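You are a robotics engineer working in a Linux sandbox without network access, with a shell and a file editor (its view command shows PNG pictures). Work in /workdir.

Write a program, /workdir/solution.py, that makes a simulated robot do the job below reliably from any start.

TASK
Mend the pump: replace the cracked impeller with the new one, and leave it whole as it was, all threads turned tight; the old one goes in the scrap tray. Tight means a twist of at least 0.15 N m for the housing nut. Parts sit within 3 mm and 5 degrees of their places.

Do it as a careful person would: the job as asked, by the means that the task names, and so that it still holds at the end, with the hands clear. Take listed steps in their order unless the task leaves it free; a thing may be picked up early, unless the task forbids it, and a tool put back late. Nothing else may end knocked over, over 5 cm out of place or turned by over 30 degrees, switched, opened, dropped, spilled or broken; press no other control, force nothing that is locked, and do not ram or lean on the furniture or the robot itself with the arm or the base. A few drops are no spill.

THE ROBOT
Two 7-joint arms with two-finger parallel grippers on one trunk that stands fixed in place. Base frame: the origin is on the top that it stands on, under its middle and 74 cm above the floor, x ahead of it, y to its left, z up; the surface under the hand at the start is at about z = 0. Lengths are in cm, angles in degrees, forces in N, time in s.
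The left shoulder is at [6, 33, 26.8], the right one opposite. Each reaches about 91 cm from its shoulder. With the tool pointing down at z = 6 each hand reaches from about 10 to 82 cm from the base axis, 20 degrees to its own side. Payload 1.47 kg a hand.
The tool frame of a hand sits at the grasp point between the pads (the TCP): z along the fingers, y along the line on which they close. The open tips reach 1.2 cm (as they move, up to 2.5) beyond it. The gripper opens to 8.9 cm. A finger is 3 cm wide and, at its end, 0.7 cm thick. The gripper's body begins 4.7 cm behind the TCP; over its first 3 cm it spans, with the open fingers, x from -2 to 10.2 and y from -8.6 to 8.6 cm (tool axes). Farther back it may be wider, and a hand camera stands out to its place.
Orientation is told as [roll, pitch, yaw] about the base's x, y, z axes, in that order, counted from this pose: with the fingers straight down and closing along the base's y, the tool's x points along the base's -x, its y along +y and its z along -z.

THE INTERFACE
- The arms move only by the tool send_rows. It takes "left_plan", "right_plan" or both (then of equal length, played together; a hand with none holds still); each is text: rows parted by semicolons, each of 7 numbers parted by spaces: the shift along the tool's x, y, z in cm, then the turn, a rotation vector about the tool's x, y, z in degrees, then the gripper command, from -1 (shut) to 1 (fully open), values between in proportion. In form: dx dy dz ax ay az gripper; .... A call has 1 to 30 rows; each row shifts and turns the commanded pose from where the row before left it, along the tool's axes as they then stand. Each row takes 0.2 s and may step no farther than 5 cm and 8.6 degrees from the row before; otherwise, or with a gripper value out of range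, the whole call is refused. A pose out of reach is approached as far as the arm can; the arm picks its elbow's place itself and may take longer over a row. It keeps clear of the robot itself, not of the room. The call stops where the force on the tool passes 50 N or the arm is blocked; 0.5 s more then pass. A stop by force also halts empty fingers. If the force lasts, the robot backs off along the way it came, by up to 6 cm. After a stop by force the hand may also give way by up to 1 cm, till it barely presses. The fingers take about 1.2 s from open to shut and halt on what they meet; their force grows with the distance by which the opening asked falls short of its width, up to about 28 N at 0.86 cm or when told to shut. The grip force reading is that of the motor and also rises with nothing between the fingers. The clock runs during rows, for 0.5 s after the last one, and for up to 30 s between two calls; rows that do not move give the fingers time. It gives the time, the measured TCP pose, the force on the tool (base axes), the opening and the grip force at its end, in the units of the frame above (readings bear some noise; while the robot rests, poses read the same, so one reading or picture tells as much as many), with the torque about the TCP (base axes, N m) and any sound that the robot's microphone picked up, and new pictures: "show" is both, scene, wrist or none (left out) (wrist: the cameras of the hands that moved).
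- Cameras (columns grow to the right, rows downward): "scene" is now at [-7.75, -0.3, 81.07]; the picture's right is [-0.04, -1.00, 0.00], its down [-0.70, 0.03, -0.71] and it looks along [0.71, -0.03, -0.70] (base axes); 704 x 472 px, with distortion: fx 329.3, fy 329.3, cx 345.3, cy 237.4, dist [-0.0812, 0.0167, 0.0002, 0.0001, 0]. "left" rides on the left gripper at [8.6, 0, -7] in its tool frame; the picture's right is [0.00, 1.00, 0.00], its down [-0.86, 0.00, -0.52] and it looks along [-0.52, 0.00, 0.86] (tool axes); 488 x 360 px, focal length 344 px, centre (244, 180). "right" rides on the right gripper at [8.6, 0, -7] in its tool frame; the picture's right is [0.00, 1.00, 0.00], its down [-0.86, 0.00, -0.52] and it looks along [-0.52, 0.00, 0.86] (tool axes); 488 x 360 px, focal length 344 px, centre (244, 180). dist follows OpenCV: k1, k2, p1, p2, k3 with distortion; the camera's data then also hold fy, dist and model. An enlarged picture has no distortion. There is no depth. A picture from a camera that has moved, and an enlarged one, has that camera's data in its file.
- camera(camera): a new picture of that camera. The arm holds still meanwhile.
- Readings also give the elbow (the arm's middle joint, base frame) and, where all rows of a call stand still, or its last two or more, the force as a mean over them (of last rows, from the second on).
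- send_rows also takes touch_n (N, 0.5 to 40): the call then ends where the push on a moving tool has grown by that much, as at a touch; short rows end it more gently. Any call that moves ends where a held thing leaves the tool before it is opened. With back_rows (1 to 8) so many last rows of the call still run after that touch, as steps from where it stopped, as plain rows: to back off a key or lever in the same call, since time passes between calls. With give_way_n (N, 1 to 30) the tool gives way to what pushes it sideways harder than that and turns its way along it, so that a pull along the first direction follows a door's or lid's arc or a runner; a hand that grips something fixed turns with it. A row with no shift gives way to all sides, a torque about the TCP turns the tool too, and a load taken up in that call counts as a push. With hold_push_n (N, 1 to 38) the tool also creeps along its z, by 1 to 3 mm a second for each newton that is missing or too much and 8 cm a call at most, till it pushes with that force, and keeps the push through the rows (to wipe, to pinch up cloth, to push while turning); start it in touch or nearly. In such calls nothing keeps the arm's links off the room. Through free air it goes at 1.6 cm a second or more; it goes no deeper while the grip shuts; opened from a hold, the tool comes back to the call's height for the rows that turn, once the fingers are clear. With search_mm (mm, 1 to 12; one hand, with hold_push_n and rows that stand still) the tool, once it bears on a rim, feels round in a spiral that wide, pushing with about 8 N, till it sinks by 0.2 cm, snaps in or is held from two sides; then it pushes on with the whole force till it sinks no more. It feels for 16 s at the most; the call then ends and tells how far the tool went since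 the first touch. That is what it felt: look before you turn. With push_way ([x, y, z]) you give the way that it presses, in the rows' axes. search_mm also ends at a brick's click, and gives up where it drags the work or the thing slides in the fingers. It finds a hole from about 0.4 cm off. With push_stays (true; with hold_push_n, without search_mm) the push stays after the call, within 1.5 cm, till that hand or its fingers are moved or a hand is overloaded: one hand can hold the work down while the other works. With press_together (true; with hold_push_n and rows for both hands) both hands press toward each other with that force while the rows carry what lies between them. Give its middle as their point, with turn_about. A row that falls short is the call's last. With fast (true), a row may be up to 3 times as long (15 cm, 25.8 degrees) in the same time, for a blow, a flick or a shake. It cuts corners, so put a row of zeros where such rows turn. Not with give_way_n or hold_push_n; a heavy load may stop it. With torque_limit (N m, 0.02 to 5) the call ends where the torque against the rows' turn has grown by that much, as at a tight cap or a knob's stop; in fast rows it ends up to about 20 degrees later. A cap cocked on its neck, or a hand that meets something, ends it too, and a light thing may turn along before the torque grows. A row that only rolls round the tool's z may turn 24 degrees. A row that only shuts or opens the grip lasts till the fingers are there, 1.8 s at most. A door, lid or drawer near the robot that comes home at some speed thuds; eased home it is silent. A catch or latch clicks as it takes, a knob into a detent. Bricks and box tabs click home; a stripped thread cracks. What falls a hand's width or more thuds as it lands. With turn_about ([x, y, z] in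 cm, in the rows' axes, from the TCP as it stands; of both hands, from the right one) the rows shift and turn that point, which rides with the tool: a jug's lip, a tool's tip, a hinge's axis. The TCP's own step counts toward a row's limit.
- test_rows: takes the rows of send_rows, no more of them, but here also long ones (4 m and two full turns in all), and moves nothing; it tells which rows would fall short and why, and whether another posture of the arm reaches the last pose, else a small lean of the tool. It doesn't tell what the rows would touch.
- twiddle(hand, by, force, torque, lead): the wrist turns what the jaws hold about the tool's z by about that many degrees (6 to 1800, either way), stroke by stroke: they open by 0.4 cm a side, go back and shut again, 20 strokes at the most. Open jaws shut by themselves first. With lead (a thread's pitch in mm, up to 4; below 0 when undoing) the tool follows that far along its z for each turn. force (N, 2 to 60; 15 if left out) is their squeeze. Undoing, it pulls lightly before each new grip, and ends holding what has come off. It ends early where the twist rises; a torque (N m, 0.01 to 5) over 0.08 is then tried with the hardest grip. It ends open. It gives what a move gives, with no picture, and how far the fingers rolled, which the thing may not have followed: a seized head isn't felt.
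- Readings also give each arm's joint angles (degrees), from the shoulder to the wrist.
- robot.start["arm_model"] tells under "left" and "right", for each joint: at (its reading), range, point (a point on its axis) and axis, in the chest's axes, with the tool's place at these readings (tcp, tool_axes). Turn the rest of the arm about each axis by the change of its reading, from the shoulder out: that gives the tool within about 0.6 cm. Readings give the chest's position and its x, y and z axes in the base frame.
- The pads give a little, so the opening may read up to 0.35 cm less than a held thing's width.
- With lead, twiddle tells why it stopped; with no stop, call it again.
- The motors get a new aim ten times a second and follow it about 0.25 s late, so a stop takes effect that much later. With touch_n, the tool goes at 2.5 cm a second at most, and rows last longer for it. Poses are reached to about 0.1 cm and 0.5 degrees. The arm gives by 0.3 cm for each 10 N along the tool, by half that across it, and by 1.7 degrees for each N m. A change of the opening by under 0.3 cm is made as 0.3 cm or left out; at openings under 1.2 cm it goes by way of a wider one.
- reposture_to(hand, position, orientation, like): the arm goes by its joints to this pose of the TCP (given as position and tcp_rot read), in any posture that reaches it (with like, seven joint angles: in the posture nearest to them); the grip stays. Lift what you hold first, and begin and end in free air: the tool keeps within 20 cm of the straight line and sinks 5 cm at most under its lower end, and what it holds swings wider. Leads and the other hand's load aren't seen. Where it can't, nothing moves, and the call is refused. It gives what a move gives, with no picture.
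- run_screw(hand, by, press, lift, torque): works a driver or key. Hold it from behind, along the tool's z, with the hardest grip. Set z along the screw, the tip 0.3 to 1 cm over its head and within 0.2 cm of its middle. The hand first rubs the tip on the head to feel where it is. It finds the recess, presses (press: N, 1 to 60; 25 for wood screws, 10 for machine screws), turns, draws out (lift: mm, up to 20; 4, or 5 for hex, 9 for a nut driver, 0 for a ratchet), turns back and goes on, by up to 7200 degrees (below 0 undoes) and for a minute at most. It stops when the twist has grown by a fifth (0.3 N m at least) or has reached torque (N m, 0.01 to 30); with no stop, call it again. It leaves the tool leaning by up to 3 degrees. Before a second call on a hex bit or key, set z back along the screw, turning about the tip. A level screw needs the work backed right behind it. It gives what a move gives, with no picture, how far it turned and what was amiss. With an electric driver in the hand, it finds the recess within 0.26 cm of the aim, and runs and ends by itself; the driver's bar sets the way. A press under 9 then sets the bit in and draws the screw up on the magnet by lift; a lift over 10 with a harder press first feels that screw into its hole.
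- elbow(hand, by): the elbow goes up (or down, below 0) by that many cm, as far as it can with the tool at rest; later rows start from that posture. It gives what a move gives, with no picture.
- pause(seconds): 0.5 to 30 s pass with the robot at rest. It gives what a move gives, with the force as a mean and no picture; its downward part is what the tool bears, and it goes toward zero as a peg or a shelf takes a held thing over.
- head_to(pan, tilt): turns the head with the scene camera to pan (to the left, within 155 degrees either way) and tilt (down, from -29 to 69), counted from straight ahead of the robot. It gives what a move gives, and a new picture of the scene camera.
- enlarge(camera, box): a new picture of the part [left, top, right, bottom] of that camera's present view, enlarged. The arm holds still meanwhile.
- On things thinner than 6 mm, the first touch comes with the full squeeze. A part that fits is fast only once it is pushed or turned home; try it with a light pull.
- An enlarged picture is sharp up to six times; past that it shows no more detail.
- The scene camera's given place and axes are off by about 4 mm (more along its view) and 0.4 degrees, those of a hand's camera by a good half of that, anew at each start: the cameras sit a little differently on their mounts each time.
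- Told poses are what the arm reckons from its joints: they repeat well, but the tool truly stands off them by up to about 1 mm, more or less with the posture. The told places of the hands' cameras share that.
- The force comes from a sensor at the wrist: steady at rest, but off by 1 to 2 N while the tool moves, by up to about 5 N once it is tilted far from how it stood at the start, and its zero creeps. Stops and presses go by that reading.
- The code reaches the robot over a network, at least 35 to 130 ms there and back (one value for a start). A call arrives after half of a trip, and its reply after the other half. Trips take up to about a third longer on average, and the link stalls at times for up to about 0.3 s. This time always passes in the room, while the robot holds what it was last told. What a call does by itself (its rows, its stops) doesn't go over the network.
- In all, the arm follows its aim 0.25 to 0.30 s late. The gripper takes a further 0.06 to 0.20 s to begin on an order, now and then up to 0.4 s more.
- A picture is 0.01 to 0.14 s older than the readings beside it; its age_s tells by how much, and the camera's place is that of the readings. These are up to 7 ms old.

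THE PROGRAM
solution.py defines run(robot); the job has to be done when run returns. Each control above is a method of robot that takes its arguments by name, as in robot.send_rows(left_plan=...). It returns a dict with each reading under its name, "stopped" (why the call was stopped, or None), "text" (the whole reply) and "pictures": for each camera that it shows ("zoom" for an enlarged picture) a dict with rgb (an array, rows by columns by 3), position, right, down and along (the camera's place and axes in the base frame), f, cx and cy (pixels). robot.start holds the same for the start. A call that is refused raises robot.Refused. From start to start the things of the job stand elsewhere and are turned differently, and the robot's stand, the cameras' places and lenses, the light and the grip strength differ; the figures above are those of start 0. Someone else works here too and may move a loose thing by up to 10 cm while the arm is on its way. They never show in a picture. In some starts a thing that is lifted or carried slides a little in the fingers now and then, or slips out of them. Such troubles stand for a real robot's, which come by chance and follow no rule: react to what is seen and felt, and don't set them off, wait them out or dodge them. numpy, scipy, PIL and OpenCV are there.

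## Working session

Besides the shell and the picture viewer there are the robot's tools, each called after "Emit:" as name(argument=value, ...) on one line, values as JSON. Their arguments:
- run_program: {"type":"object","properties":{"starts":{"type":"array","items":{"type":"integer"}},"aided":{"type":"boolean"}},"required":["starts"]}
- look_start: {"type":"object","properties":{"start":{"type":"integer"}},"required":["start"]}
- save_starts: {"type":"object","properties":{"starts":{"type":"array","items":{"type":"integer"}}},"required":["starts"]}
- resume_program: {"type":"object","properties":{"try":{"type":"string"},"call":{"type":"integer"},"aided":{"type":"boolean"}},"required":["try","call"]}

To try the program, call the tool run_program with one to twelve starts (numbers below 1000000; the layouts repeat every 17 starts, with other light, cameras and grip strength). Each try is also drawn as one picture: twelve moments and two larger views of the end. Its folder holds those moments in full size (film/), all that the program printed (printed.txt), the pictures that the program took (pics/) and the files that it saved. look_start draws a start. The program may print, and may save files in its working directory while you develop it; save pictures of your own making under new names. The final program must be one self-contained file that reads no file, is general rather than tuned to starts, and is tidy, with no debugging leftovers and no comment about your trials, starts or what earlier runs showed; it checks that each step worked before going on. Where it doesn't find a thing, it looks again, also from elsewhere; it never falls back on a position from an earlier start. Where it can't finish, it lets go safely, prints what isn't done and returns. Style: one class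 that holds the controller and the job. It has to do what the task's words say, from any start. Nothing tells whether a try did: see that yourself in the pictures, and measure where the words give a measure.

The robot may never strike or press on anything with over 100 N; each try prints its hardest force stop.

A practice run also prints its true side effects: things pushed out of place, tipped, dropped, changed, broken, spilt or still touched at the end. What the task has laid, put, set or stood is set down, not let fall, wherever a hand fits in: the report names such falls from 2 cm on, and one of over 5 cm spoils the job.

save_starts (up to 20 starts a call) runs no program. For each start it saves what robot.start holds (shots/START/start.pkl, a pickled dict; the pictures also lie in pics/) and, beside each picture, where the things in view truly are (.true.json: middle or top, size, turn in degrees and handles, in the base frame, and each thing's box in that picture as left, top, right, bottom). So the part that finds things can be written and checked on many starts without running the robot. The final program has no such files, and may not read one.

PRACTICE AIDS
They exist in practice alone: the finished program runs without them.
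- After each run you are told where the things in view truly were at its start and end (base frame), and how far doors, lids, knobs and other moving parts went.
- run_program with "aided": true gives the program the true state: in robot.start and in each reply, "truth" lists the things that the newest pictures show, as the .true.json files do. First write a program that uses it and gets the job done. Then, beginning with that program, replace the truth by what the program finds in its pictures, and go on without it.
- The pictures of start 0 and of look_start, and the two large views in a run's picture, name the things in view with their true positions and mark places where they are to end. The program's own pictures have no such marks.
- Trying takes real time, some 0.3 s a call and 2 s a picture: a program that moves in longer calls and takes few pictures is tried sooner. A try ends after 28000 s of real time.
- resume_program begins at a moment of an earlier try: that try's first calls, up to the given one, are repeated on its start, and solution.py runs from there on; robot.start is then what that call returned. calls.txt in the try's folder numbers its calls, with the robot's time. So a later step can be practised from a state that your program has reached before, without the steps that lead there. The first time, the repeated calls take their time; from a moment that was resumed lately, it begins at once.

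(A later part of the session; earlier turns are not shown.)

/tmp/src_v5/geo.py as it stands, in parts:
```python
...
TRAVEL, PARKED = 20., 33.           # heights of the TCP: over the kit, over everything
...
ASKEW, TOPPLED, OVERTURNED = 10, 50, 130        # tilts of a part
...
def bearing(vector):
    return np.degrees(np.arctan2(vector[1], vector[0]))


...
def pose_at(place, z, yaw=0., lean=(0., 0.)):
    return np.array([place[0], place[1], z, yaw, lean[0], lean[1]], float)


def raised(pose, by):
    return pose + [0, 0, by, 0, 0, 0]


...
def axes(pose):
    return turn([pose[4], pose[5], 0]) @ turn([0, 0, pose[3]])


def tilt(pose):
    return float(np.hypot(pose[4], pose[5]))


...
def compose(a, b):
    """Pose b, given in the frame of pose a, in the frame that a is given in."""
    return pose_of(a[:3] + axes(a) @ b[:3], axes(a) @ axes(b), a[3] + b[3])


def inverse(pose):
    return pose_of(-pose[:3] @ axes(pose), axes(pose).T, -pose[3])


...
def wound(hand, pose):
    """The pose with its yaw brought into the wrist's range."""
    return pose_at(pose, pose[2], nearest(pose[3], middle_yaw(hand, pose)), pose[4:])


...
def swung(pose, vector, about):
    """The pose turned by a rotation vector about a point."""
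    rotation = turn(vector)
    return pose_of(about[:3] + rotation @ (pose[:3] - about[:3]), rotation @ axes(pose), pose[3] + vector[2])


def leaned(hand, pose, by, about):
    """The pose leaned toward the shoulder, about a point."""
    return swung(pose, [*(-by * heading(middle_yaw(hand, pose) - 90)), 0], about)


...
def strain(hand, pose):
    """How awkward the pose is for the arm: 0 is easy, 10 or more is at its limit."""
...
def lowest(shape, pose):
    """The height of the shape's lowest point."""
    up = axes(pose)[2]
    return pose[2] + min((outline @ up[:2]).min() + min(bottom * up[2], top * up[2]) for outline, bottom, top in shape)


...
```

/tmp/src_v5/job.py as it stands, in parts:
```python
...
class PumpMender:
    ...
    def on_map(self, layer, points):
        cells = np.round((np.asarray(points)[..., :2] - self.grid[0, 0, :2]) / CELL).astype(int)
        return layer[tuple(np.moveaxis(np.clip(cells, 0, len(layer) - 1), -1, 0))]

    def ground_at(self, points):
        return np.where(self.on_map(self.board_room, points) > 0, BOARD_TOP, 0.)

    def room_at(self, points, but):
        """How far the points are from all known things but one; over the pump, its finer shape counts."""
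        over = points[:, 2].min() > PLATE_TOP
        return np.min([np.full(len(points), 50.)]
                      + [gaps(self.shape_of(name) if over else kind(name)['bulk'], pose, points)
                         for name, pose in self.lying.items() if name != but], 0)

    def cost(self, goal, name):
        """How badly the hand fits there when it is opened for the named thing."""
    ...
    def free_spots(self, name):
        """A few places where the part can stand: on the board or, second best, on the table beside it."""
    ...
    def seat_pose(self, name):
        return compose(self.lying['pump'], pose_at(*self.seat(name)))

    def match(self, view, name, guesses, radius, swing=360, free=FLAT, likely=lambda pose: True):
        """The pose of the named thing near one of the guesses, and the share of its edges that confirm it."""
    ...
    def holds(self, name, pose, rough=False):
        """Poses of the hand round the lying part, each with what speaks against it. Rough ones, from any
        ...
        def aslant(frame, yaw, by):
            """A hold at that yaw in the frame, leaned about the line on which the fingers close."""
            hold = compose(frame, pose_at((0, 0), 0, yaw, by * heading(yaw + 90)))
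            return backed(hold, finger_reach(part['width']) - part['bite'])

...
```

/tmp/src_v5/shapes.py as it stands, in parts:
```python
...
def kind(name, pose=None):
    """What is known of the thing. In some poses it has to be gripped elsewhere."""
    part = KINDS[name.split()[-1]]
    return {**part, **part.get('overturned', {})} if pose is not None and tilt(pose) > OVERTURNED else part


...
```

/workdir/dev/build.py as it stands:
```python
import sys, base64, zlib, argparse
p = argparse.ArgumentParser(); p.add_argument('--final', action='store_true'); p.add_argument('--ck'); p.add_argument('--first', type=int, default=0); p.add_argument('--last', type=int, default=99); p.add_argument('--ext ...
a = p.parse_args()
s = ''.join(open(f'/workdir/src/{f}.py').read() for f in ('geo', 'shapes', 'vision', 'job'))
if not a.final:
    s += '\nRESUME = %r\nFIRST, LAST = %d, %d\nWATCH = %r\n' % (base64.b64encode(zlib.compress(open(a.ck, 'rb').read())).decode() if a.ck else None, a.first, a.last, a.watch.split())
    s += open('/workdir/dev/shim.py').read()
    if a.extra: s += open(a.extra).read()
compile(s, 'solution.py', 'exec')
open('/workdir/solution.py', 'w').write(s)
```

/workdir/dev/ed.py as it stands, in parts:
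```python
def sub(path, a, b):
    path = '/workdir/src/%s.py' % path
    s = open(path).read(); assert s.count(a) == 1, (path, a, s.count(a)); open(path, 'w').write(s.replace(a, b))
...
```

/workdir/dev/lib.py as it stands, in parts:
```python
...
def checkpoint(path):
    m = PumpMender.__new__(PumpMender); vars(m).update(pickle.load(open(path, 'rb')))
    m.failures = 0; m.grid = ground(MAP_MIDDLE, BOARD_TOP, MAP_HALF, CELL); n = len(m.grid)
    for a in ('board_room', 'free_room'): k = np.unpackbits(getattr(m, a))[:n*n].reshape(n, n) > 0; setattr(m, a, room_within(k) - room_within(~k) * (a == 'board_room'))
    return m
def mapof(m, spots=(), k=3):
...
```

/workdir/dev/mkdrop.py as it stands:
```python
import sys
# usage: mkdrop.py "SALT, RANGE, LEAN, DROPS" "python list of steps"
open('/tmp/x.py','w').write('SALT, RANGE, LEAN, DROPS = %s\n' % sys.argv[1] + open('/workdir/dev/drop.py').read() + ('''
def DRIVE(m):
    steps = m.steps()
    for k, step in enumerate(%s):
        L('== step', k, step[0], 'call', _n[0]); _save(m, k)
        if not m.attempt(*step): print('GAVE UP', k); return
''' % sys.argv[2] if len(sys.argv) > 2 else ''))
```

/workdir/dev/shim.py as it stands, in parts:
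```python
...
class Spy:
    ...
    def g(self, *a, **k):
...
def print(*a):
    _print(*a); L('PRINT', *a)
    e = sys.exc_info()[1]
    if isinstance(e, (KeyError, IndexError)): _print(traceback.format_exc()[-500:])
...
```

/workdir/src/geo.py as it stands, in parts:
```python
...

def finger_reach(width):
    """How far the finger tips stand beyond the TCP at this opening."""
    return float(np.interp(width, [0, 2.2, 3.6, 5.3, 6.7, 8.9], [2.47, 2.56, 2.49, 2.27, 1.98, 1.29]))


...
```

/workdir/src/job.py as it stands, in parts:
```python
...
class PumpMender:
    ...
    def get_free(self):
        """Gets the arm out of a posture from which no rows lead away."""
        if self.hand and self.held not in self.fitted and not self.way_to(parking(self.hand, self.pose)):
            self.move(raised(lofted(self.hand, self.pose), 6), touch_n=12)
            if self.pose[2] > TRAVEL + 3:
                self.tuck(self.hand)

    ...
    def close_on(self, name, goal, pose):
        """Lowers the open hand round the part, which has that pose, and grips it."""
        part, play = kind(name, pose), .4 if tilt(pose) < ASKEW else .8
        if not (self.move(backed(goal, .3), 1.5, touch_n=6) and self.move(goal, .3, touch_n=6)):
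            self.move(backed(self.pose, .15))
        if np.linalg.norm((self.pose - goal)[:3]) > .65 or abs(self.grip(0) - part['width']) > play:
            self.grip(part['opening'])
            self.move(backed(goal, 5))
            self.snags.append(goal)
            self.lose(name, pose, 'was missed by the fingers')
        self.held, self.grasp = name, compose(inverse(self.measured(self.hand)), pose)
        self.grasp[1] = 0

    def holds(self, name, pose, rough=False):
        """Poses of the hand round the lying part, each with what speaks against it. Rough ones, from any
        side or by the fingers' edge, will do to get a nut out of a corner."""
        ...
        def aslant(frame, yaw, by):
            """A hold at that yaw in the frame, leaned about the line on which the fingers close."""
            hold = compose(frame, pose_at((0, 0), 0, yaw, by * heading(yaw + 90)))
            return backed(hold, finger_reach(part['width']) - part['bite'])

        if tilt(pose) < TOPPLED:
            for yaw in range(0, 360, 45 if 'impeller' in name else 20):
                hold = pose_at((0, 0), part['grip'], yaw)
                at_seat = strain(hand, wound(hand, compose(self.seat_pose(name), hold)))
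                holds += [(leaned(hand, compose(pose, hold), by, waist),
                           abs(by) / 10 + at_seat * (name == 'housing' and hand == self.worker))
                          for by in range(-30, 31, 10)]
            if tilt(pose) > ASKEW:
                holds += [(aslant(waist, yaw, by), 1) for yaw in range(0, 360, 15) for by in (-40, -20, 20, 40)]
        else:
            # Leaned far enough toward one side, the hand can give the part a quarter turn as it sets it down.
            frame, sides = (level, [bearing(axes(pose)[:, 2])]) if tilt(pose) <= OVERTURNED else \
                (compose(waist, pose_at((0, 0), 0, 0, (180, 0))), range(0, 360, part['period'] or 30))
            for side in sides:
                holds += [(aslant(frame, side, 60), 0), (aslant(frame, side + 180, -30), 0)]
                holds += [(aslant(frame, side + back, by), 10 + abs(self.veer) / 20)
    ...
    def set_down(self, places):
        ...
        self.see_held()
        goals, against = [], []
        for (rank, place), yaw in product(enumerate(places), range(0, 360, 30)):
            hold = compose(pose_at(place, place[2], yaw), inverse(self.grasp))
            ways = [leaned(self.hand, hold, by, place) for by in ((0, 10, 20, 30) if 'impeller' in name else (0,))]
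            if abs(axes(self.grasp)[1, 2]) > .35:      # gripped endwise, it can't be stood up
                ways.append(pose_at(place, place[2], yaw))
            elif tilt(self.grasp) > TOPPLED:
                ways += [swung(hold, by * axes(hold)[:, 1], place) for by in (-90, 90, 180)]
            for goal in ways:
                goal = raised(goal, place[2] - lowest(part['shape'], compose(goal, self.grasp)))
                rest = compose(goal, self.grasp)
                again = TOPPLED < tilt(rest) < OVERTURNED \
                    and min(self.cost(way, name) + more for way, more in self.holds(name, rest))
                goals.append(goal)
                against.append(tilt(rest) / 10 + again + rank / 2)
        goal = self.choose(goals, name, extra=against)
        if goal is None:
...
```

```bash
cd /workdir && n=$(grep -n "DROP old" runs/037_start151/log.txt | head -1 | cut -d: -f1); sed -n "$n,+140p" runs/037_start151/log.txt | grep -v "^>" | cut -c1-220 | awk '!/test \[/ || (++t%6==1)' | head -60; cat dev/lib.py | head -60
```

```text
DROP old impeller [ 72.34 -11.6   16.58 -92.97  19.72 -28.84]
   320 send 496.2 r [71.07, -12.43, 18.8] [29.0, 20.4, -87.8] F [0.4, -0.2, 0.5] Tz 0.04 w 6.04 j7 -38.5   ['heard: thud']
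   321 send 498.0 r [71.07, -12.43, 18.79] [29.0, 20.4, -87.8] F [0.2, 0.0, 0.3] Tz 0.02 w 0.0 j7 -38.5   
    TRUTH housing nut [67.9, -13.0, 1.9] t0 y-126.0; cracked impeller [70.7, -4.1, 3.3] t90 y-108.0
   323 send 499.0 r [71.07, -12.43, 18.79] [29.0, 20.4, -87.8] F [0.2, 0.1, 0.3] Tz 0.02 w 0.0 j7 -38.5 foot 9.05  
PRINT To put the old impeller in the scrap tray: the old impeller slipped out of the fingers.
    goal [  68.66  -12.8    15.39 -150.      4.6   -14.28] cost 1.5
   327 send 502.2 r [67.51, -13.22, 20.04] [3.1, 14.5, -149.7] F [-0.5, -0.2, 0.2] Tz 0.01 w 8.84 j7 10.3   
   328 send 505.1 r [68.71, -12.82, 15.43] [3.1, 14.5, -149.6] F [-0.4, -0.4, 0.1] Tz 0.02 w 8.84 j7 11.8  {'touch_n': 12} 
    match 28 old impeller r 3 [ 72.35 -11.61   0.9  -92.97   0.     0.  ] q 0.00 moved [0. 0. 0.] 0.1s n 1
    match 29 old impeller r 3 [ 74.21  -9.94   2.53 225.19 -39.98  19.79] q 0.35 moved [1.85 1.67 1.63] 10.5s n 70
    goal [ 68.66 -12.8   15.39 -30.     4.6  -14.28] cost 1.5
   332 send 514.5 r [67.53, -13.17, 20.03] [11.2, -10.1, -30.8] F [-0.4, 0.1, 0.3] Tz 0.01 w 8.84 j7 -102.0   
   333 send 517.3 r [68.69, -12.81, 15.37] [11.2, -10.1, -30.9] F [-0.2, -0.2, 0.1] Tz 0.02 w 8.84 j7 -100.9  {'touch_n': 12} 
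    match 30 old impeller r 3 [ 72.35 -11.61   0.9  -92.97   0.     0.  ] q 0.00 moved [0. 0. 0.] 0.2s n 1
    match 31 old impeller r 3 [ 73.59 -11.41   4.07 442.82  85.15 -28.02] q 0.55 moved [1.24 0.2  3.17] 7.6s n 35
    goal [ 66.69 -13.44  23.12 -90.     4.6  -14.28] cost 1.5
   337 send 524.9 r [66.75, -13.41, 23.16] [14.6, 4.6, -89.6] F [-0.3, -0.2, 0.2] Tz 0.02 w 8.84 j7 -46.6   
    match 32 old impeller r 11 [ 72.35 -11.61   0.9  -92.97   0.     0.  ] q 0.00 moved [0. 0. 0.] 0.1s n 1
    goal [  66.69  -13.44   23.12 -210.      4.6   -14.28] cost 1.5
   341 send 530.0 r [66.7, -13.45, 23.15] [-11.2, 10.0, 149.1] F [-0.6, -0.1, -0.1] Tz 0.01 w 8.84 j7 65.1   
    match 33 old impeller r 11 [ 72.35 -11.61   0.9  -92.97   0.     0.  ] q 0.00 moved [0. 0. 0.] 0.1s n 1
   344 send 534.7 r [59.96, -1.05, 28.03] [0.0, 0.1, -95.1] F [-0.3, -0.2, -0.5] Tz 0.03 w 8.84 j7 -32.4   
    match 34 old impeller r 3.25 [ 80.52 -42.3    0.     0.     0.     0.  ] q 0.00 moved [0. 0. 0.] 0.1s n 1
    match 35 old impeller r 3.25 [ 80.52 -42.3    0.    90.     0.     0.  ] q 0.00 moved [0. 0. 0.] 3.4s n 35
    match 36 old impeller r 3.25 [69.11 -3.5   0.85 -0.17 -1.5  -0.92] q 0.47 moved [-1.95  1.01 -0.05] 0.3s n 1
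    match 37 old impeller r 3.25 [ 71.66  -4.48   3.22 364.56 -27.51 -85.92] q 0.96 moved [0.6  0.03 2.32] 7.0s n 70
    match 38 old impeller r 3.25 [ 26.58 -33.76   0.     0.     0.     0.  ] q 0.00 moved [0. 0. 0.] 0.1s n 1
    match 39 old impeller r 3.25 [ 26.58 -33.76   0.    90.     0.     0.  ] q 0.00 moved [0. 0. 0.] 2.4s n 35
    match 40 old impeller r 3.25 [ 43.59 -23.53   0.     0.     0.     0.  ] q 0.00 moved [0. 0. 0.] 0.1s n 1
    match 41 old impeller r 3.25 [ 43.59 -23.53   0.    90.     0.     0.  ] q 0.00 moved [0. 0. 0.] 3.1s n 35
    match 42 old impeller r 3.25 [ 29.97 -38.48   0.     0.     0.     0.  ] q 0.00 moved [0. 0. 0.] 0.1s n 1
    match 43 old impeller r 3.25 [ 29.97 -38.48   0.    90.     0.     0.  ] q 0.00 moved [0. 0. 0.] 3.3s n 35
    goal [  68.33   -5.92   16.75 -150.      5.98  -13.76] cost 1.5
   353 send 550.9 r [67.43, -6.34, 19.92] [1.9, 14.6, -150.1] F [-0.5, -0.2, 0.3] Tz 0.02 w 8.84 j7 20.7   
   354 send 553.2 r [68.27, -5.92, 16.7] [1.9, 14.7, -150.1] F [-0.3, -0.6, 0.0] Tz 0.04 w 8.84 j7 21.6  {'touch_n': 12} 
    match 44 old impeller r 2 [ 71.69  -4.49   3.32 364.38 -27.72 -84.77] q 0.94 moved [ 0.03 -0.02  0.1 ] 0.1s n 1
   test ['right hand would fall short: row 11, 12 (row 11: joint 1 at its end (1 is at the shoulder); short by 1.0 cm and 1.0 degrees; another posture of the arm reaches the last pose)']
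    goal [  70.64   -4.15    3.97 -198.11    0.      0.  ] cost 6.659
   360 send 560.7 r [63.24, -1.18, 20.97] [-4.7, 5.9, 166.7] F [-0.1, -0.5, 0.4] Tz 0.02 w 5.97 j7 63.1   
   361 send 561.7 r [70.59, -4.11, 20.13] [-6.4, 6.4, 162.1] F [-0.8, 0.1, 0.4] Tz 0.02 w 5.97 j7 61.3   
   362 send 564.5 r [70.61, -4.28, 14.79] [-3.1, 3.4, 162.0] F [-0.4, -0.1, -0.3] Tz 0.01 w 5.97 j7 64.6  {'touch_n': 12} ['right hand out of reach, approached as far as the arm can: row 2 (row 2: joint 1 at its end (1 i
PRINT To put the old impeller in the scrap tray: the right hand did not get through.
    goal [  68.13   -6.04   17.81 -150.      5.97  -13.76] cost 1.5
   366 send 567.7 r [67.54, -6.23, 19.95] [1.6, 15.1, -149.6] F [-0.2, -0.1, 0.1] Tz 0.02 w 8.84 j7 27.7   
   367 send 569.5 r [68.13, -5.96, 17.8] [1.6, 15.1, -149.7] F [-0.6, -0.4, 0.4] Tz 0.03 w 8.84 j7 27.8  {'touch_n': 12} 
    match 45 old impeller r 3 [ 71.68  -4.49   3.27 364.42 -26.75 -82.79] q 0.78 moved [-0.    0.01 -0.05] 0.7s n 1
    match 46 old impeller r 3 [ 71.68  -4.48   3.31 364.54 -26.85 -83.72] q 0.87 moved [ 1.21 -0.24  2.41] 13.8s n 70
    goal [  70.63   -4.15    3.98 -197.78    0.      0.  ] cost 10.582
   373 send 583.0 r [66.63, -2.32, 20.4] [-5.0, 6.1, 164.7] F [-0.4, -0.3, -0.2] Tz 0.01 w 5.97 j7 69.0   
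   374 send 583.9 r [70.59, -4.16, 19.89] [-5.8, 6.5, 162.0] F [-0.3, -0.1, -0.2] Tz 0.01 w 5.97 j7 65.0   
   375 send 586.5 r [70.57, -4.26, 15.09] [-3.3, 3.3, 161.9] F [-0.4, -0.1, -0.2] Tz 0.01 w 5.97 j7 64.8  {'touch_n': 12} ['right hand out of reach, approached as far as the arm can: row 2 (row 2: joint 1 at its end (1 i
PRINT To put the old impeller in the scrap tray: the right hand did not get through.
    goal [  68.12   -6.03   17.8  -300.      5.97  -13.76] cost 1.5
   379 send 591.0 r [67.5, -6.19, 20.07] [-9.3, -12.0, 61.2] F [-0.3, -0.3, 0.1] Tz 0.03 w 8.84 j7 174.2   
   380 send 592.8 r [68.11, -5.99, 17.78] [-9.2, -12.0, 61.3] F [-0.1, 0.0, 0.3] Tz 0.01 w 8.84 j7 174.4  {'touch_n': 12} 
    match 47 old impeller r 3 [ 71.67  -4.43   3.22 364.01 -27.55 -85.81] q 0.95 moved [-0.02  0.05 -0.09] 0.1s n 1
    goal [  70.62   -4.09    3.84 -197.8     0.      0.  ] cost 14.839
   386 send 600.1 r [39.03, 1.54, 23.92] [-0.4, 1.4, -175.5] F [-0.7, -0.5, -0.5] Tz 0.02 w 5.97 j7 74.5   
   387 send 602.5 r [70.6, -4.1, 19.92] [-5.7, 6.6, 161.7] F [-1.1, -0.9, 0.5] Tz 0.02 w 5.97 j7 62.7   
import json, glob, time, sys, os
from PIL import Image
for _f in ('geo', 'shapes', 'vision'):
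    exec(compile(open(f'/workdir/src/{_f}.py').read(), f'/workdir/src/{_f}.py', 'exec'))
np.set_printoptions(precision=3, suppress=True, linewidth=160)
def load(path):
    c = json.load(open(path.replace('.png', '.json')))
    c['rgb'] = np.array(Image.open(path).convert('RGB'))
    return c
def draw(view, shape, pose, k=2, img=None, colour=(255, 0, 255)):
    im = cv2.resize(view['rgb'], None, fx=k, fy=k, interpolation=cv2.INTER_CUBIC) if img is None else img
    p, _ = seen_edges(view, shape, pose)
    for u, v in project(view, p @ axes(pose).T + pose[:3]) * k:
        cv2.circle(im, (int((u-.5)*8), int((v-.5)*8)), 7, colour, -1, cv2.LINE_AA, 3)
    return im
def sheet(ims, cols, out='/tmp/m.png'):
    h = max(i.shape[0] for i in ims); w = max(i.shape[1] for i in ims)
    S = np.zeros((h*((len(ims)+cols-1)//cols), w*cols, 3), np.uint8)
    for n, i in enumerate(ims): S[h*(n//cols):h*(n//cols)+i.shape[0], w*(n % cols):w*(n % cols)+i.shape[1]] = i
    Image.fromarray(S).save(out)
def audit(cases, names=None):
    """cases: (view, shape, pose). Per prism and rim: radial and height offsets of the picture's edges."""
    acc = {}
    for v, S, p in cases:
        m = edge_marks(v, S, p, .12)
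        if m is None: continue
        pts, px, ac, w = m
        R = axes(p); f = lambda q: ((project(v, q @ R.T + p[:3]) - px)*ac).sum(1)
        r0 = f(pts)
        for k, (o, b, t) in enumerate(S):
            side = np.roll(o, -1, 0)-o; L = np.linalg.norm(side, axis=1); n = side[:, ::-1]*[1, -1]/L[:, None]
            d = pts[:, :2] @ n.T - (n*o).sum(1); on = np.abs(d.max(1)) < 1e-4
            N = np.c_[n[d.argmax(1)], np.zeros(len(pts))]
            for tag, sel in (('top', np.abs(pts[:, 2]-t+.01) < 1e-4), ('bot', (np.abs(pts[:, 2]-b-.01) < 1e-4) & (t > b)), ('sil', (pts[:, 2] > b+.02) & (pts[:, 2] < t-.02))):
                i = on & sel
                if i.any(): acc.setdefault((names[k] if names else k, tag), []).append(np.c_[r0, (f(pts+.01*N)-r0)*100, (f(pts+[0, 0, .01])-r0)*100, w][i])
    for key, a in acc.items():
        a = np.vstack(a); x = np.zeros(2)
        for _ in range(10):
            w = a[:, 3]/(1+((a[:, 0]+a[:, 1:3] @ x)/.03)**2)
            x = -np.linalg.solve(a[:, 1:3].T*w @ a[:, 1:3]+np.eye(2)*.05, a[:, 1:3].T @ (w*a[:, 0]))
        print(key, len(a), 'dr %.3f dz %.3f' % tuple(x), 'inl %.2f w %.2f' % (np.mean((np.abs(a[:, 0]+a[:, 1:3] @ x) < .04) & (a[:, 3] > 0)), a[:, 3].mean()))
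import pickle
def fits(path):
    out = []
    with open(path + '/fits.pkl', 'rb') as f:
        while True:
            try: d = pickle.load(f)
            except EOFError: return out
            v = d['view']; v['rgb'] = cv2.imdecode(v['jpg'], 1)
            v['image'] = cv2.GaussianBlur(np.sqrt(np.float32(v['rgb']) + 10), (0, 0), .8)
            out.append(d)
exec(compile(open('/workdir/src/job.py').read(), '/workdir/src/job.py', 'exec'))
def checkpoint(path):
    m = PumpMender.__new__(PumpMender); vars(m).update(pickle.load(open(path, 'rb')))
    m.failures = 0; m.grid = ground(MAP_MIDDLE, BOARD_TOP, MAP_HALF, CELL); n = len(m.grid)
    for a in ('board_room', 'free_room'): k = np.unpackbits(getattr(m, a))[:n*n].reshape(n, n) > 0; setattr(m, a, room_within(k) - room_within(~k) * (a == 'board_room'))
    return m
def mapof(m, spots=(), k=3):
    im = np.zeros((*m.free_room.shape, 3), np.uint8); im[m.free_room > 0] = (150, 120, 80); im[m.board_room > 0] = (60, 110, 80)
```

```bash
cd /workdir && sed -n 60,80p dev/lib.py; cat > /tmp/a.py <<'E'
exec(open('/workdir/dev/lib.py').read())
m = checkpoint('runs/037_start149/ck06.pkl'); m.hand='left'; m.snags=[]
print({k: v.round(1) for k, v in m.lying.items()})
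name='new impeller'; m.lying.pop(name); m.held=name
m.grasp=np.array([1.05,0.02,-1.17,-22.47,-0.2,-59.67])
part=kind(name)
def best(place):
    out=[]
    for yaw in range(0,360,30):
        hold = compose(pose_at(place, place[2], yaw), inverse(m.grasp))
        ways=[hold]+[swung(hold, by * axes(hold)[:, 1], place) for by in (-90, 90, 180)]
        for k,goal in enumerate(ways):
            goal = raised(goal, place[2] - lowest(part['shape'], compose(goal, m.grasp)))
            rest = compose(goal, m.grasp); g=wound(m.hand,goal)
            if tilt(rest)<20 or tilt(rest)>160: out.append((round(m.cost(g,name),1), k, int(tilt(rest)), g.round(0).tolist()))
    return sorted(out)[:2]
for s in m.free_spots(name): print(s, best(s))
cells=m.grid[::6,::6].reshape(-1,3); r=[]
for c in cells:
    if c[0]>16 and m.on_map(m.free_room,c)>3.5 and abs(m.on_map(m.board_room,c))>4 and m.on_map(m.board_room,c)>-25:
        c=np.r_[c[:2],m.ground_at(c)]
        if m.room_at(c[None]+[0,0,.3],name)[0]>3.5: r.append((best(c)[0],c,m.on_map(m.board_room,c)))
for x in sorted(r,key=lambda x:x[0][0])[:15]: print(x)
mapof(m, m.free_spots(name))
E
python3 /tmp/a.py
```

```text
    im = np.zeros((*m.free_room.shape, 3), np.uint8); im[m.free_room > 0] = (150, 120, 80); im[m.board_room > 0] = (60, 110, 80)
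    im = cv2.resize(im[::-1, ::-1], None, fx=k, fy=k, interpolation=cv2.INTER_NEAREST)
    P = lambda p: (int((m.grid[-1, -1, 1] - p[1]) / CELL * k), int((m.grid[-1, -1, 0] - p[0]) / CELL * k))
    for n, p in m.lying.items(): cv2.circle(im, P(p), int(kind(n)['radius'] / CELL * k), (255, 255, 255), 1)
    for h in SIDE: cv2.circle(im, P(shoulder(h)), int(8 / CELL * k), (200, 200, 255), 2)
    for i, p in enumerate(spots): cv2.putText(im, str(i), P(p), 0, .4, (255, 255, 0))
    return im[120:, 100:-100]
{'pump': array([ 31.1, -10.1,   0.9,   0.2,   0. ,   0. ]), 'tray': array([39.1, 11.4,  0.9,  0.1,  0. ,  0. ]), 'new impeller': array([12.6,  5.1,  0. ,  0. ,  0. ,  0. ]), 'first nut': array([ 44. , -11. ,   0.9, 240. ,   0. ,   0. ]), 'second nut': array([44. , -3. ,  0.9, 90. ,  0. ,  0. ]), 'third nut': array([ 32. , -25. ,   0.9, 120. ,   0. ,   0. ]), 'housing': array([ 24. ,   9. ,   4.1, 180.1,   0.1,  90. ]), 'old impeller': array([ 39.2,  11.3,   1.2, -30.1,  -0.1,  -0.6])}
[ 24.  -25.    0.9] [(np.float64(32.9), 0, 0, [24.0, -25.0, 2.0, 172.0, -8.0, -59.0]), (np.float64(34.7), 0, 0, [24.0, -25.0, 2.0, 142.0, -37.0, -47.0])]
[ 44.  -19.    0.9] [(np.float64(33.1), 0, 0, [44.0, -19.0, 2.0, 82.0, -59.0, 8.0]), (np.float64(38.6), 0, 0, [44.0, -19.0, 2.0, 52.0, -47.0, 37.0])]
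[ 40.  -25.    0.9] [(np.float64(28.1), 0, 0, [40.0, -25.0, 2.0, 82.0, -59.0, 8.0]), (np.float64(29.7), 0, 0, [40.0, -25.0, 2.0, 202.0, 23.0, -55.0])]
[ 24.  -31.    0.9] [(np.float64(29.2), 0, 0, [24.0, -31.0, 2.0, 22.0, -23.0, 55.0]), (np.float64(33.3), 0, 0, [24.0, -31.0, 2.0, 112.0, -55.0, -23.0])]
[54. -7.  0.] [(np.float64(38.5), 0, 0, [54.0, -7.0, 1.0, 232.0, 47.0, -37.0]), (np.float64(44.0), 0, 0, [54.0, -7.0, 1.0, 172.0, -8.0, -59.0])]
[54. -1.  0.] [(np.float64(36.1), 0, 0, [54.0, -1.0, 1.0, 232.0, 47.0, -37.0]), (np.float64(41.3), 0, 0, [54.0, -1.0, 1.0, 172.0, -8.0, -59.0])]
((np.float64(27.5), 0, 0, [37.0, 28.0, 1.0, 82.0, -59.0, 8.0]), array([37., 28.,  0.]), np.float32(-7.5))
((np.float64(27.5), 0, 0, [37.0, 31.0, 1.0, 82.0, -59.0, 8.0]), array([37., 31.,  0.]), np.float32(-10.5))
((np.float64(27.5), 0, 0, [37.0, 34.0, 1.0, 82.0, -59.0, 8.0]), array([37., 34.,  0.]), np.float32(-13.5))
((np.float64(27.5), 0, 0, [37.0, 37.0, 1.0, 82.0, -59.0, 8.0]), array([37., 37.,  0.]), np.float32(-16.5))
((np.float64(27.5), 0, 0, [37.0, 40.0, 1.0, 82.0, -59.0, 8.0]), array([37., 40.,  0.]), np.float32(-19.5))
((np.float64(27.5), 0, 0, [37.0, 43.0, 1.0, 82.0, -59.0, 8.0]), array([37., 43.,  0.]), np.float32(-22.5))
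((np.float64(27.5), 0, 0, [40.0, 31.0, 1.0, 232.0, 47.0, -37.0]), array([40., 31.,  0.]), np.float32(-10.5))
((np.float64(27.5), 0, 0, [43.0, -32.0, 2.0, 172.0, -8.0, -59.0]), array([ 43. , -32. ,   0.9]), np.float32(6.0))
((np.float64(27.5), 0, 0, [43.0, -29.0, 2.0, 82.0, -59.0, 8.0]), array([ 43. , -29. ,   0.9]), np.float32(6.0))
((np.float64(27.5), 0, 0, [43.0, -26.0, 2.0, 82.0, -59.0, 8.0]), array([ 43. , -26. ,   0.9]), np.float32(6.0))
((np.float64(27.6), 0, 0, [34.0, 40.0, 1.0, 52.0, -47.0, 37.0]), array([34., 40.,  0.]), np.float32(-19.5))
((np.float64(27.6), 0, 0, [37.0, 25.0, 1.0, 82.0, -59.0, 8.0]), array([37., 25.,  0.]), np.float32(-4.5))
((np.float64(27.6), 0, 0, [40.0, 34.0, 1.0, 232.0, 47.0, -37.0]), array([40., 34.,  0.]), np.float32(-13.5))
((np.float64(27.7), 0, 0, [34.0, 43.0, 1.0, 52.0, -47.0, 37.0]), array([34., 43.,  0.]), np.float32(-22.5))
((np.float64(27.7), 0, 0, [40.0, 43.0, 1.0, 262.0, 59.0, -8.0]), array([40., 43.,  0.]), np.float32(-22.5))
```

```bash
cd /workdir && n=$(grep -n "match 77 " runs/037_start149/log.txt | head -1 | cut -d: -f1); sed -n "$n,+8p" runs/037_start149/log.txt | cut -c1-250; cat > /tmp/a.py <<'E'
exec(open('/workdir/dev/lib.py').read())
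m = checkpoint('runs/037_start149/ck06.pkl'); m.hand='left'; m.snags=[]
name='new impeller'
for pose in ([40.06,-25.09,3.26,0.14,34.35,-83.31],[44.04,-19.09,3.23,60.3,88.78,-11.8]):
    pose=np.array(pose); m.lying[name]=pose
    for h,a in m.holds(name,pose): print(h.round(0), a, round(m.cost(h,name),1), round(strain('left',h),1), compose(inverse(h),pose).round(0))
E
python3 /tmp/a.py; n=$(grep -n "DROP new" runs/037_start149/log.txt | head -1 | cut -d: -f1); sed -n "$n,\$p" runs/037_start149/log.txt | grep "grasp" | awk 'NR%2==0' | cut -c1-80 | awk '{print $NF}' | tr '\n' ' '
```

```text
    match 77 new impeller r 3 [ 40.06 -25.09   3.26   0.14  34.35 -83.31] q 0.94 moved [ 0.06 -0.09  0.02] 0.3s n 1
> choose new impeller
    goal [ 38.75 -25.63   3.8   22.4   11.43 -27.74] cost 3.241
   542 send 923.4 l [30.08, -29.12, 20.02] [-3.3, -29.8, 24.0] F [-0.1, 0.0, -0.6] Tz -0.02 w 5.99 j7 -68.9   
   543 send 929.5 l [36.15, -26.6, 8.58] [0.2, -29.9, 22.3] F [-0.2, 0.0, -0.4] Tz -0.02 w 5.99 j7 -68.4  {'touch_n': 12} 
    match 78 new impeller r 1 [ 40.06 -25.02   3.27  -0.12  34.07 -83.69] q 0.99 moved [-0.    0.07  0.02] 0.1s n 1
   546 send 931.2 l [36.87, -26.29, 7.28] [0.2, -29.9, 22.3] F [-0.2, -0.2, -0.3] Tz 0.0 w 5.99 j7 -68.2  {'touch_n': 12} 
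   547 send 933.3 l [38.71, -25.63, 4.08] [0.2, -29.9, 22.3] F [-0.2, -0.1, -0.4] Tz 0.0 w 5.99 j7 -67.8  {'touch_n': 6} 
   548 send 934.1 l [38.79, -25.67, 3.77] [0.2, -29.9, 22.3] F [-0.1, 0.0, -0.3] Tz -0.01 w 5.99 j7 -67.8  {'touch_n': 6} 
[ 39. -26.   4. 202.  23. -55.] 0 9.0 1.5 [  -1.    0.   -2. -202.   -0.   30.]
[ 39. -26.   4.  22.  11. -28.] 0 3.2 0.2 [  1.   0.  -1. -22.   0. -60.]
[ 39. -26.   4. 202.   0.   0.] 10.0 0.0 0.0 [  -1.    0.   -1. -202.   -0.   90.]
[ 39. -25.   4. 202. -11.  28.] 10.0 7.2 3.1 [  -1.    0.   -0. -202.   -0.  120.]
[ 39. -26.   4.  22.   0.   0.] 10.0 0.0 0.0 [  1.  -0.  -1. -22.   0. -90.]
[ 39. -25.   4.  22. -11.  28.] 10.0 6.1 3.1 [   1.   -0.   -0.  -22.    0. -120.]
[ 44. -21.   4. 262.  59.  -8.] 0 169.8 163.8 [  -1.   -0.   -2. -202.   -0.   30.]
[ 44. -20.   4.  82.  30.  -4.] 0 36.4 33.4 [  1.   0.  -1. -22.   0. -60.]
[ 44. -20.   4. 262.   0.   0.] 10.0 0.0 0.0 [  -1.    0.   -1. -202.   -0.   90.]
[ 44. -20.   4. 262. -30.   4.] 10.0 3.1 0.0 [  -1.    0.   -0. -202.   -0.  120.]
[ 44. -20.   4.  82.   0.   0.] 10.0 0.0 0.0 [  1.   0.  -1. -22.   0. -90.]
[ 44. -20.   4.  82. -30.   4.] 10.0 3.1 0.0 [   1.    0.   -0.  -22.    0. -120.]
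-60.24] -90.03] -59.67] -59.93] -59.84] ] -60.05] ] -60.01] ] -59.93] -60.07] -60.18] -60.14] -60.36] -60.17] -59.72] -59.73] -60.46] -60.06] -59.93] -60.16] -59.99] -60.13] -59.99] ] -60.45] -60.22] -59.77] -60.28] -59.79] -60.28] ] -60.21] -60.14] -60.02] -59.78] -60.25] ] -60.12] -60.19] -60.13] -60.36] -60.27] -60.02] -60.22] -59.72] -60.07] -60.18] -60.07] -60.08] -60.15] ] -59.73] -60.12] 
```

```bash
cd /workdir && cat > /tmp/a.py <<'E'
exec(open('/workdir/dev/lib.py').read())
import re
seen={}
for d in sorted(glob.glob('runs/0[23]*')):
    if not os.path.exists(d+'/log.txt'): continue
    L=[l for l in open(d+'/log.txt') if 'test [' not in l]
    for i,l in enumerate(L):
        if l.startswith('PRINT') or l.startswith('DROP'):
            if 'new imp' in l: break
        m=re.match(r'\s+goal \[(.*?)\] cost (\S+)',l)
        if m and L[i-1].startswith('> choose new impeller'):
            g=np.array(m[1].split(),float)
            if g[2]<6:
                seen.setdefault(int(d.split('start')[1])%17,[]).append((int(tilt(g)), round(abs(axes(g)[2,1])*4.85,1), round(float(m[2]),1))); break
for k in sorted(seen): print(k, [tuple(map(float,x)) for x in seen[k]])
E
python3 /tmp/a.py
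```

```text
0 [(23.0, 0.3, 2.3), (22.0, 0.4, 2.3), (23.0, 0.4, 2.3)]
1 [(10.0, 0.6, 1.0), (10.0, 0.9, 1.0), (10.0, 0.9, 1.0)]
2 [(0.0, 0.0, 2.0), (0.0, 0.0, 2.0)]
3 [(0.0, 0.0, 1.2), (0.0, 0.0, 1.1), (0.0, 0.0, 1.0), (0.0, 0.0, 1.1), (0.0, 0.0, 1.0), (0.0, 0.0, 1.1)]
4 [(20.0, 0.4, 2.1), (20.0, 0.9, 2.1)]
5 [(0.0, 0.0, 0.1), (0.0, 0.0, 0.1)]
6 [(14.0, 0.2, 2.4), (18.0, 0.1, 3.0), (15.0, 0.2, 2.4), (14.0, 0.2, 2.4), (14.0, 0.2, 2.4)]
7 [(0.0, 0.0, 0.0), (0.0, 0.0, 0.0)]
8 [(0.0, 0.0, 0.0), (0.0, 0.0, 0.0)]
9 [(0.0, 0.0, 0.0), (0.0, 0.0, 1.2)]
10 [(12.0, 0.5, 1.2), (11.0, 0.5, 1.2)]
11 [(12.0, 0.3, 1.2)]
12 [(0.0, 0.0, 0.0)]
13 [(0.0, 0.0, 1.1), (0.0, 0.1, 2.7)]
14 [(0.0, 0.0, 1.2), (0.0, 0.0, 2.0)]
15 [(24.0, 1.2, 2.4), (24.0, 1.2, 2.4)]
16 [(0.0, 0.0, 0.1), (0.0, 0.0, 0.0)]
```

```bash
cd /workdir && cat dev/ed.py && cat > /tmp/e.py <<'E'
exec(open('/workdir/dev/ed.py').read())
sub('job', """                at_seat = strain(hand, wound(hand, compose(self.seat_pose(name), hold)))
                holds += [(leaned(hand, compose(pose, hold), by, waist),
                           abs(by) / 10 + at_seat * (name == 'housing' and hand == self.worker))
                          for by in range(-30, 31, 10)]
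""", """                at_seat = strain(hand, wound(hand, compose(self.seat_pose(name), hold))) \\
                    if name == 'housing' and hand == self.worker else 0
                for by in range(-30, 31, 10):
                    way = leaned(hand, compose(pose, hold), by, waist)
                    uneven = part['width'] * abs(axes(way)[:, 1] @ axes(pose)[:, 2])
                    holds.append((way, at_seat + abs(by) / 10 + 10 * max(uneven - 1, 0)))
""")
sub('job', """            frame, sides = (level, [bearing(axes(pose)[:, 2])]) if tilt(pose) <= OVERTURNED else \\
                (compose(waist, pose_at((0, 0), 0, 0, (180, 0))), range(0, 360, part['period'] or 30))
            for side in sides:
                holds += [(aslant(frame, side, 60), 0), (aslant(frame, side + 180, -30), 0)]
                holds += [(aslant(frame, side + back, by), 10 + abs(self.veer) / 20)
                          for back, by in ((0, 0), (0, -30), (180, 0), (180, 30))]
""", """            axis, idle = axes(pose)[:, 2], 10 + abs(self.veer) / 20
            if tilt(pose) > OVERTURNED:
                frame, sides = flipped(waist, 0), range(0, 360, part['period'] or 30)
            else:
                frame, sides = level, bearing(axis) + np.array([0, 180] if 'impeller' in name else [0])
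            for side in sides:
                holds += [(aslant(frame, side, 60), 0), (aslant(frame, side + 180, -30), 0)]
                holds += [(aslant(frame, side + back, by), idle) for back, by in ((0, 0), (0, -30), (180, 0), (180, 30))]
            if tilt(pose) <= OVERTURNED:
                holds += [(swung(hold, by * axis, waist), against + 2) for hold, against in holds for by in (-20, 20)]
""")
sub('job', """        self.grasp[1] = 0
""", """        self.grasp[1] = 0
        if 'impeller' in name and tilt(self.grasp) > 90:        # it is the same either way up
            self.grasp = flipped(self.grasp, part['height'])
""")
sub('geo', """def finger_reach(width):""", """def flipped(pose, height):
    \"\"\"The pose of a thing of that height, turned upside down in its place.\"\"\"
    return compose(pose, pose_at((0, 0), height, 0, (180, 0)))


def finger_reach(width):""")
sub('job', """                ways += [swung(hold, by * axes(hold)[:, 1], place) for by in (-90, 90, 180)]
""", """                swings = (-90, -30, 30, 90) if 'impeller' in name else (-90, 90, 180)
                ways += [swung(hold, by * axes(hold)[:, 1], place) for by in swings]
""")
sub('job', "            if self.pose[2] > TRAVEL + 3:\n", "            if self.pose[2] > TRAVEL - 3:\n")
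E
python3 /tmp/e.py; cat dev/mkres.py
```

```text
def sub(path, a, b):
    path = '/workdir/src/%s.py' % path
    s = open(path).read(); assert s.count(a) == 1, (path, a, s.count(a)); open(path, 'w').write(s.replace(a, b))
def method(name, text, path='job'):
    """Replaces the def of that name (up to the next def, comment rule or class end)."""
    import re
    path = '/workdir/src/%s.py' % path
    s = open(path).read()
    m = re.search(r'^( *)def %s\(.*?(?=\n+(?:\1def |\1@|\1# ----|def |# ----|[A-Z_]+[ ,].*=)|\n*\Z)' % name, s, re.S | re.M)
    assert m, name
    open(path, 'w').write(s[:m.start()] + text.strip('\n') + s[m.end():] if text else s[:m.start()] + s[m.end():].lstrip('\n'))
import sys, re, subprocess
# usage: mkres.py RUN "part name" [which slip] [last step]: builds a program that goes on from just after that slip
run, name = 'runs/' + sys.argv[1], sys.argv[2]; which = int(sys.argv[3]) if len(sys.argv) > 3 else 0
for l in open(run + '/log.txt'):
    if l.startswith('== step'): step = int(l.split()[2])
    m = re.match(r'\s+(\d+) send \S+ ([lr]) ', l)
    if m: call, hand = int(m[1]), {'l': 'left', 'r': 'right'}[m[2]]
    if l.startswith('PRINT') and name + ' slipped' in l:
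        if not which: break
        which -= 1
last = int(sys.argv[4]) if len(sys.argv) > 4 else step
open('/tmp/x.py', 'w').write('''
def DRIVE(m):
    m.hand = %r; name = %r
    for h, side in SIDE.items():
        m.aim[h] = m.measured(h, middle_yaw(h, np.array(m.state[h + '_position'])) + side * m.state[h + '_joint angles'][6])
    m.opening[m.hand] = 0; m.fitted.discard(name); m.held = None
    pump, at = m.lying['pump'], m.pose
    m.lying[name] = pose_at(at, pump[2] + NUT_SEAT if apart(at, pump) < 5.5 else m.ground_at(at))
    L('DROP')
    for k in range(%d, %d):
        L('== step', k); _save(m, k)
        if not m.attempt(*m.steps()[k]): print('GAVE UP', k); break
''' % (hand, name, step, last + 1))
subprocess.run(['python3', 'dev/build.py', '--ck', '%s/ck%02d.pkl' % (run, step), '--extra', '/tmp/x.py'])
print('resume at call', call)
```

```bash
cd /workdir && python3 dev/mkdrop.py "11,(1,30),(0,14),{'old impeller':[1],'new impeller':[1]}" "steps[:7]" && python3 dev/build.py --extra /tmp/x.py && cat > /tmp/a.py <<'E'
exec(open('/workdir/dev/lib.py').read())
m = checkpoint('runs/037_start149/ck06.pkl'); m.hand='left'; m.snags=[]
name='new impeller'
pose=np.array([44.04,-19.09,3.23,60.3,88.78,-11.8]); m.lying[name]=pose
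t=time.time()
r=[(round(a+m.cost(h,name),1), h.round(0), compose(inverse(h),pose).round(0)) for h,a in m.holds(name,pose)]
print(time.time()-t, len(r))
for x in sorted(r,key=lambda x:x[0])[:8]: print(x)
E
python3 /tmp/a.py
```

```text
0.05008578300476074 36
(np.float64(3.1), array([ 44., -20.,   4., 262., -30.,   4.]), array([  -1.,    0.,   -0., -202.,   -0.,  120.]))
(np.float64(5.6), array([ 44., -20.,   5., 257., -33., -14.]), array([  -1.,   -0.,   -1., -222.,   -0.,  120.]))
(np.float64(6.4), array([ 44., -20.,   4.,  82., -59.,   8.]), array([   1.,    0.,    0.,  -22.,    0., -150.]))
(np.float64(6.8), array([ 44., -20.,   5., 268., -28.,  22.]), array([  -1.,    0.,   -1., -182.,   -0.,  120.]))
(np.float64(10.0), array([ 44., -20.,   4., 262.,   0.,   0.]), array([  -1.,    0.,   -1., -202.,   -0.,   90.]))
(np.float64(10.0), array([ 44., -20.,   4.,  82.,   0.,   0.]), array([  1.,   0.,  -1., -22.,   0., -90.]))
(np.float64(10.0), array([ 44., -20.,   4.,  82.,   0.,   0.]), array([  1.,   0.,  -1., -22.,   0., -90.]))
(np.float64(10.0), array([ 44., -20.,   4., 262.,   0.,   0.]), array([  -1.,    0.,   -1., -202.,   -0.,   90.]))
```

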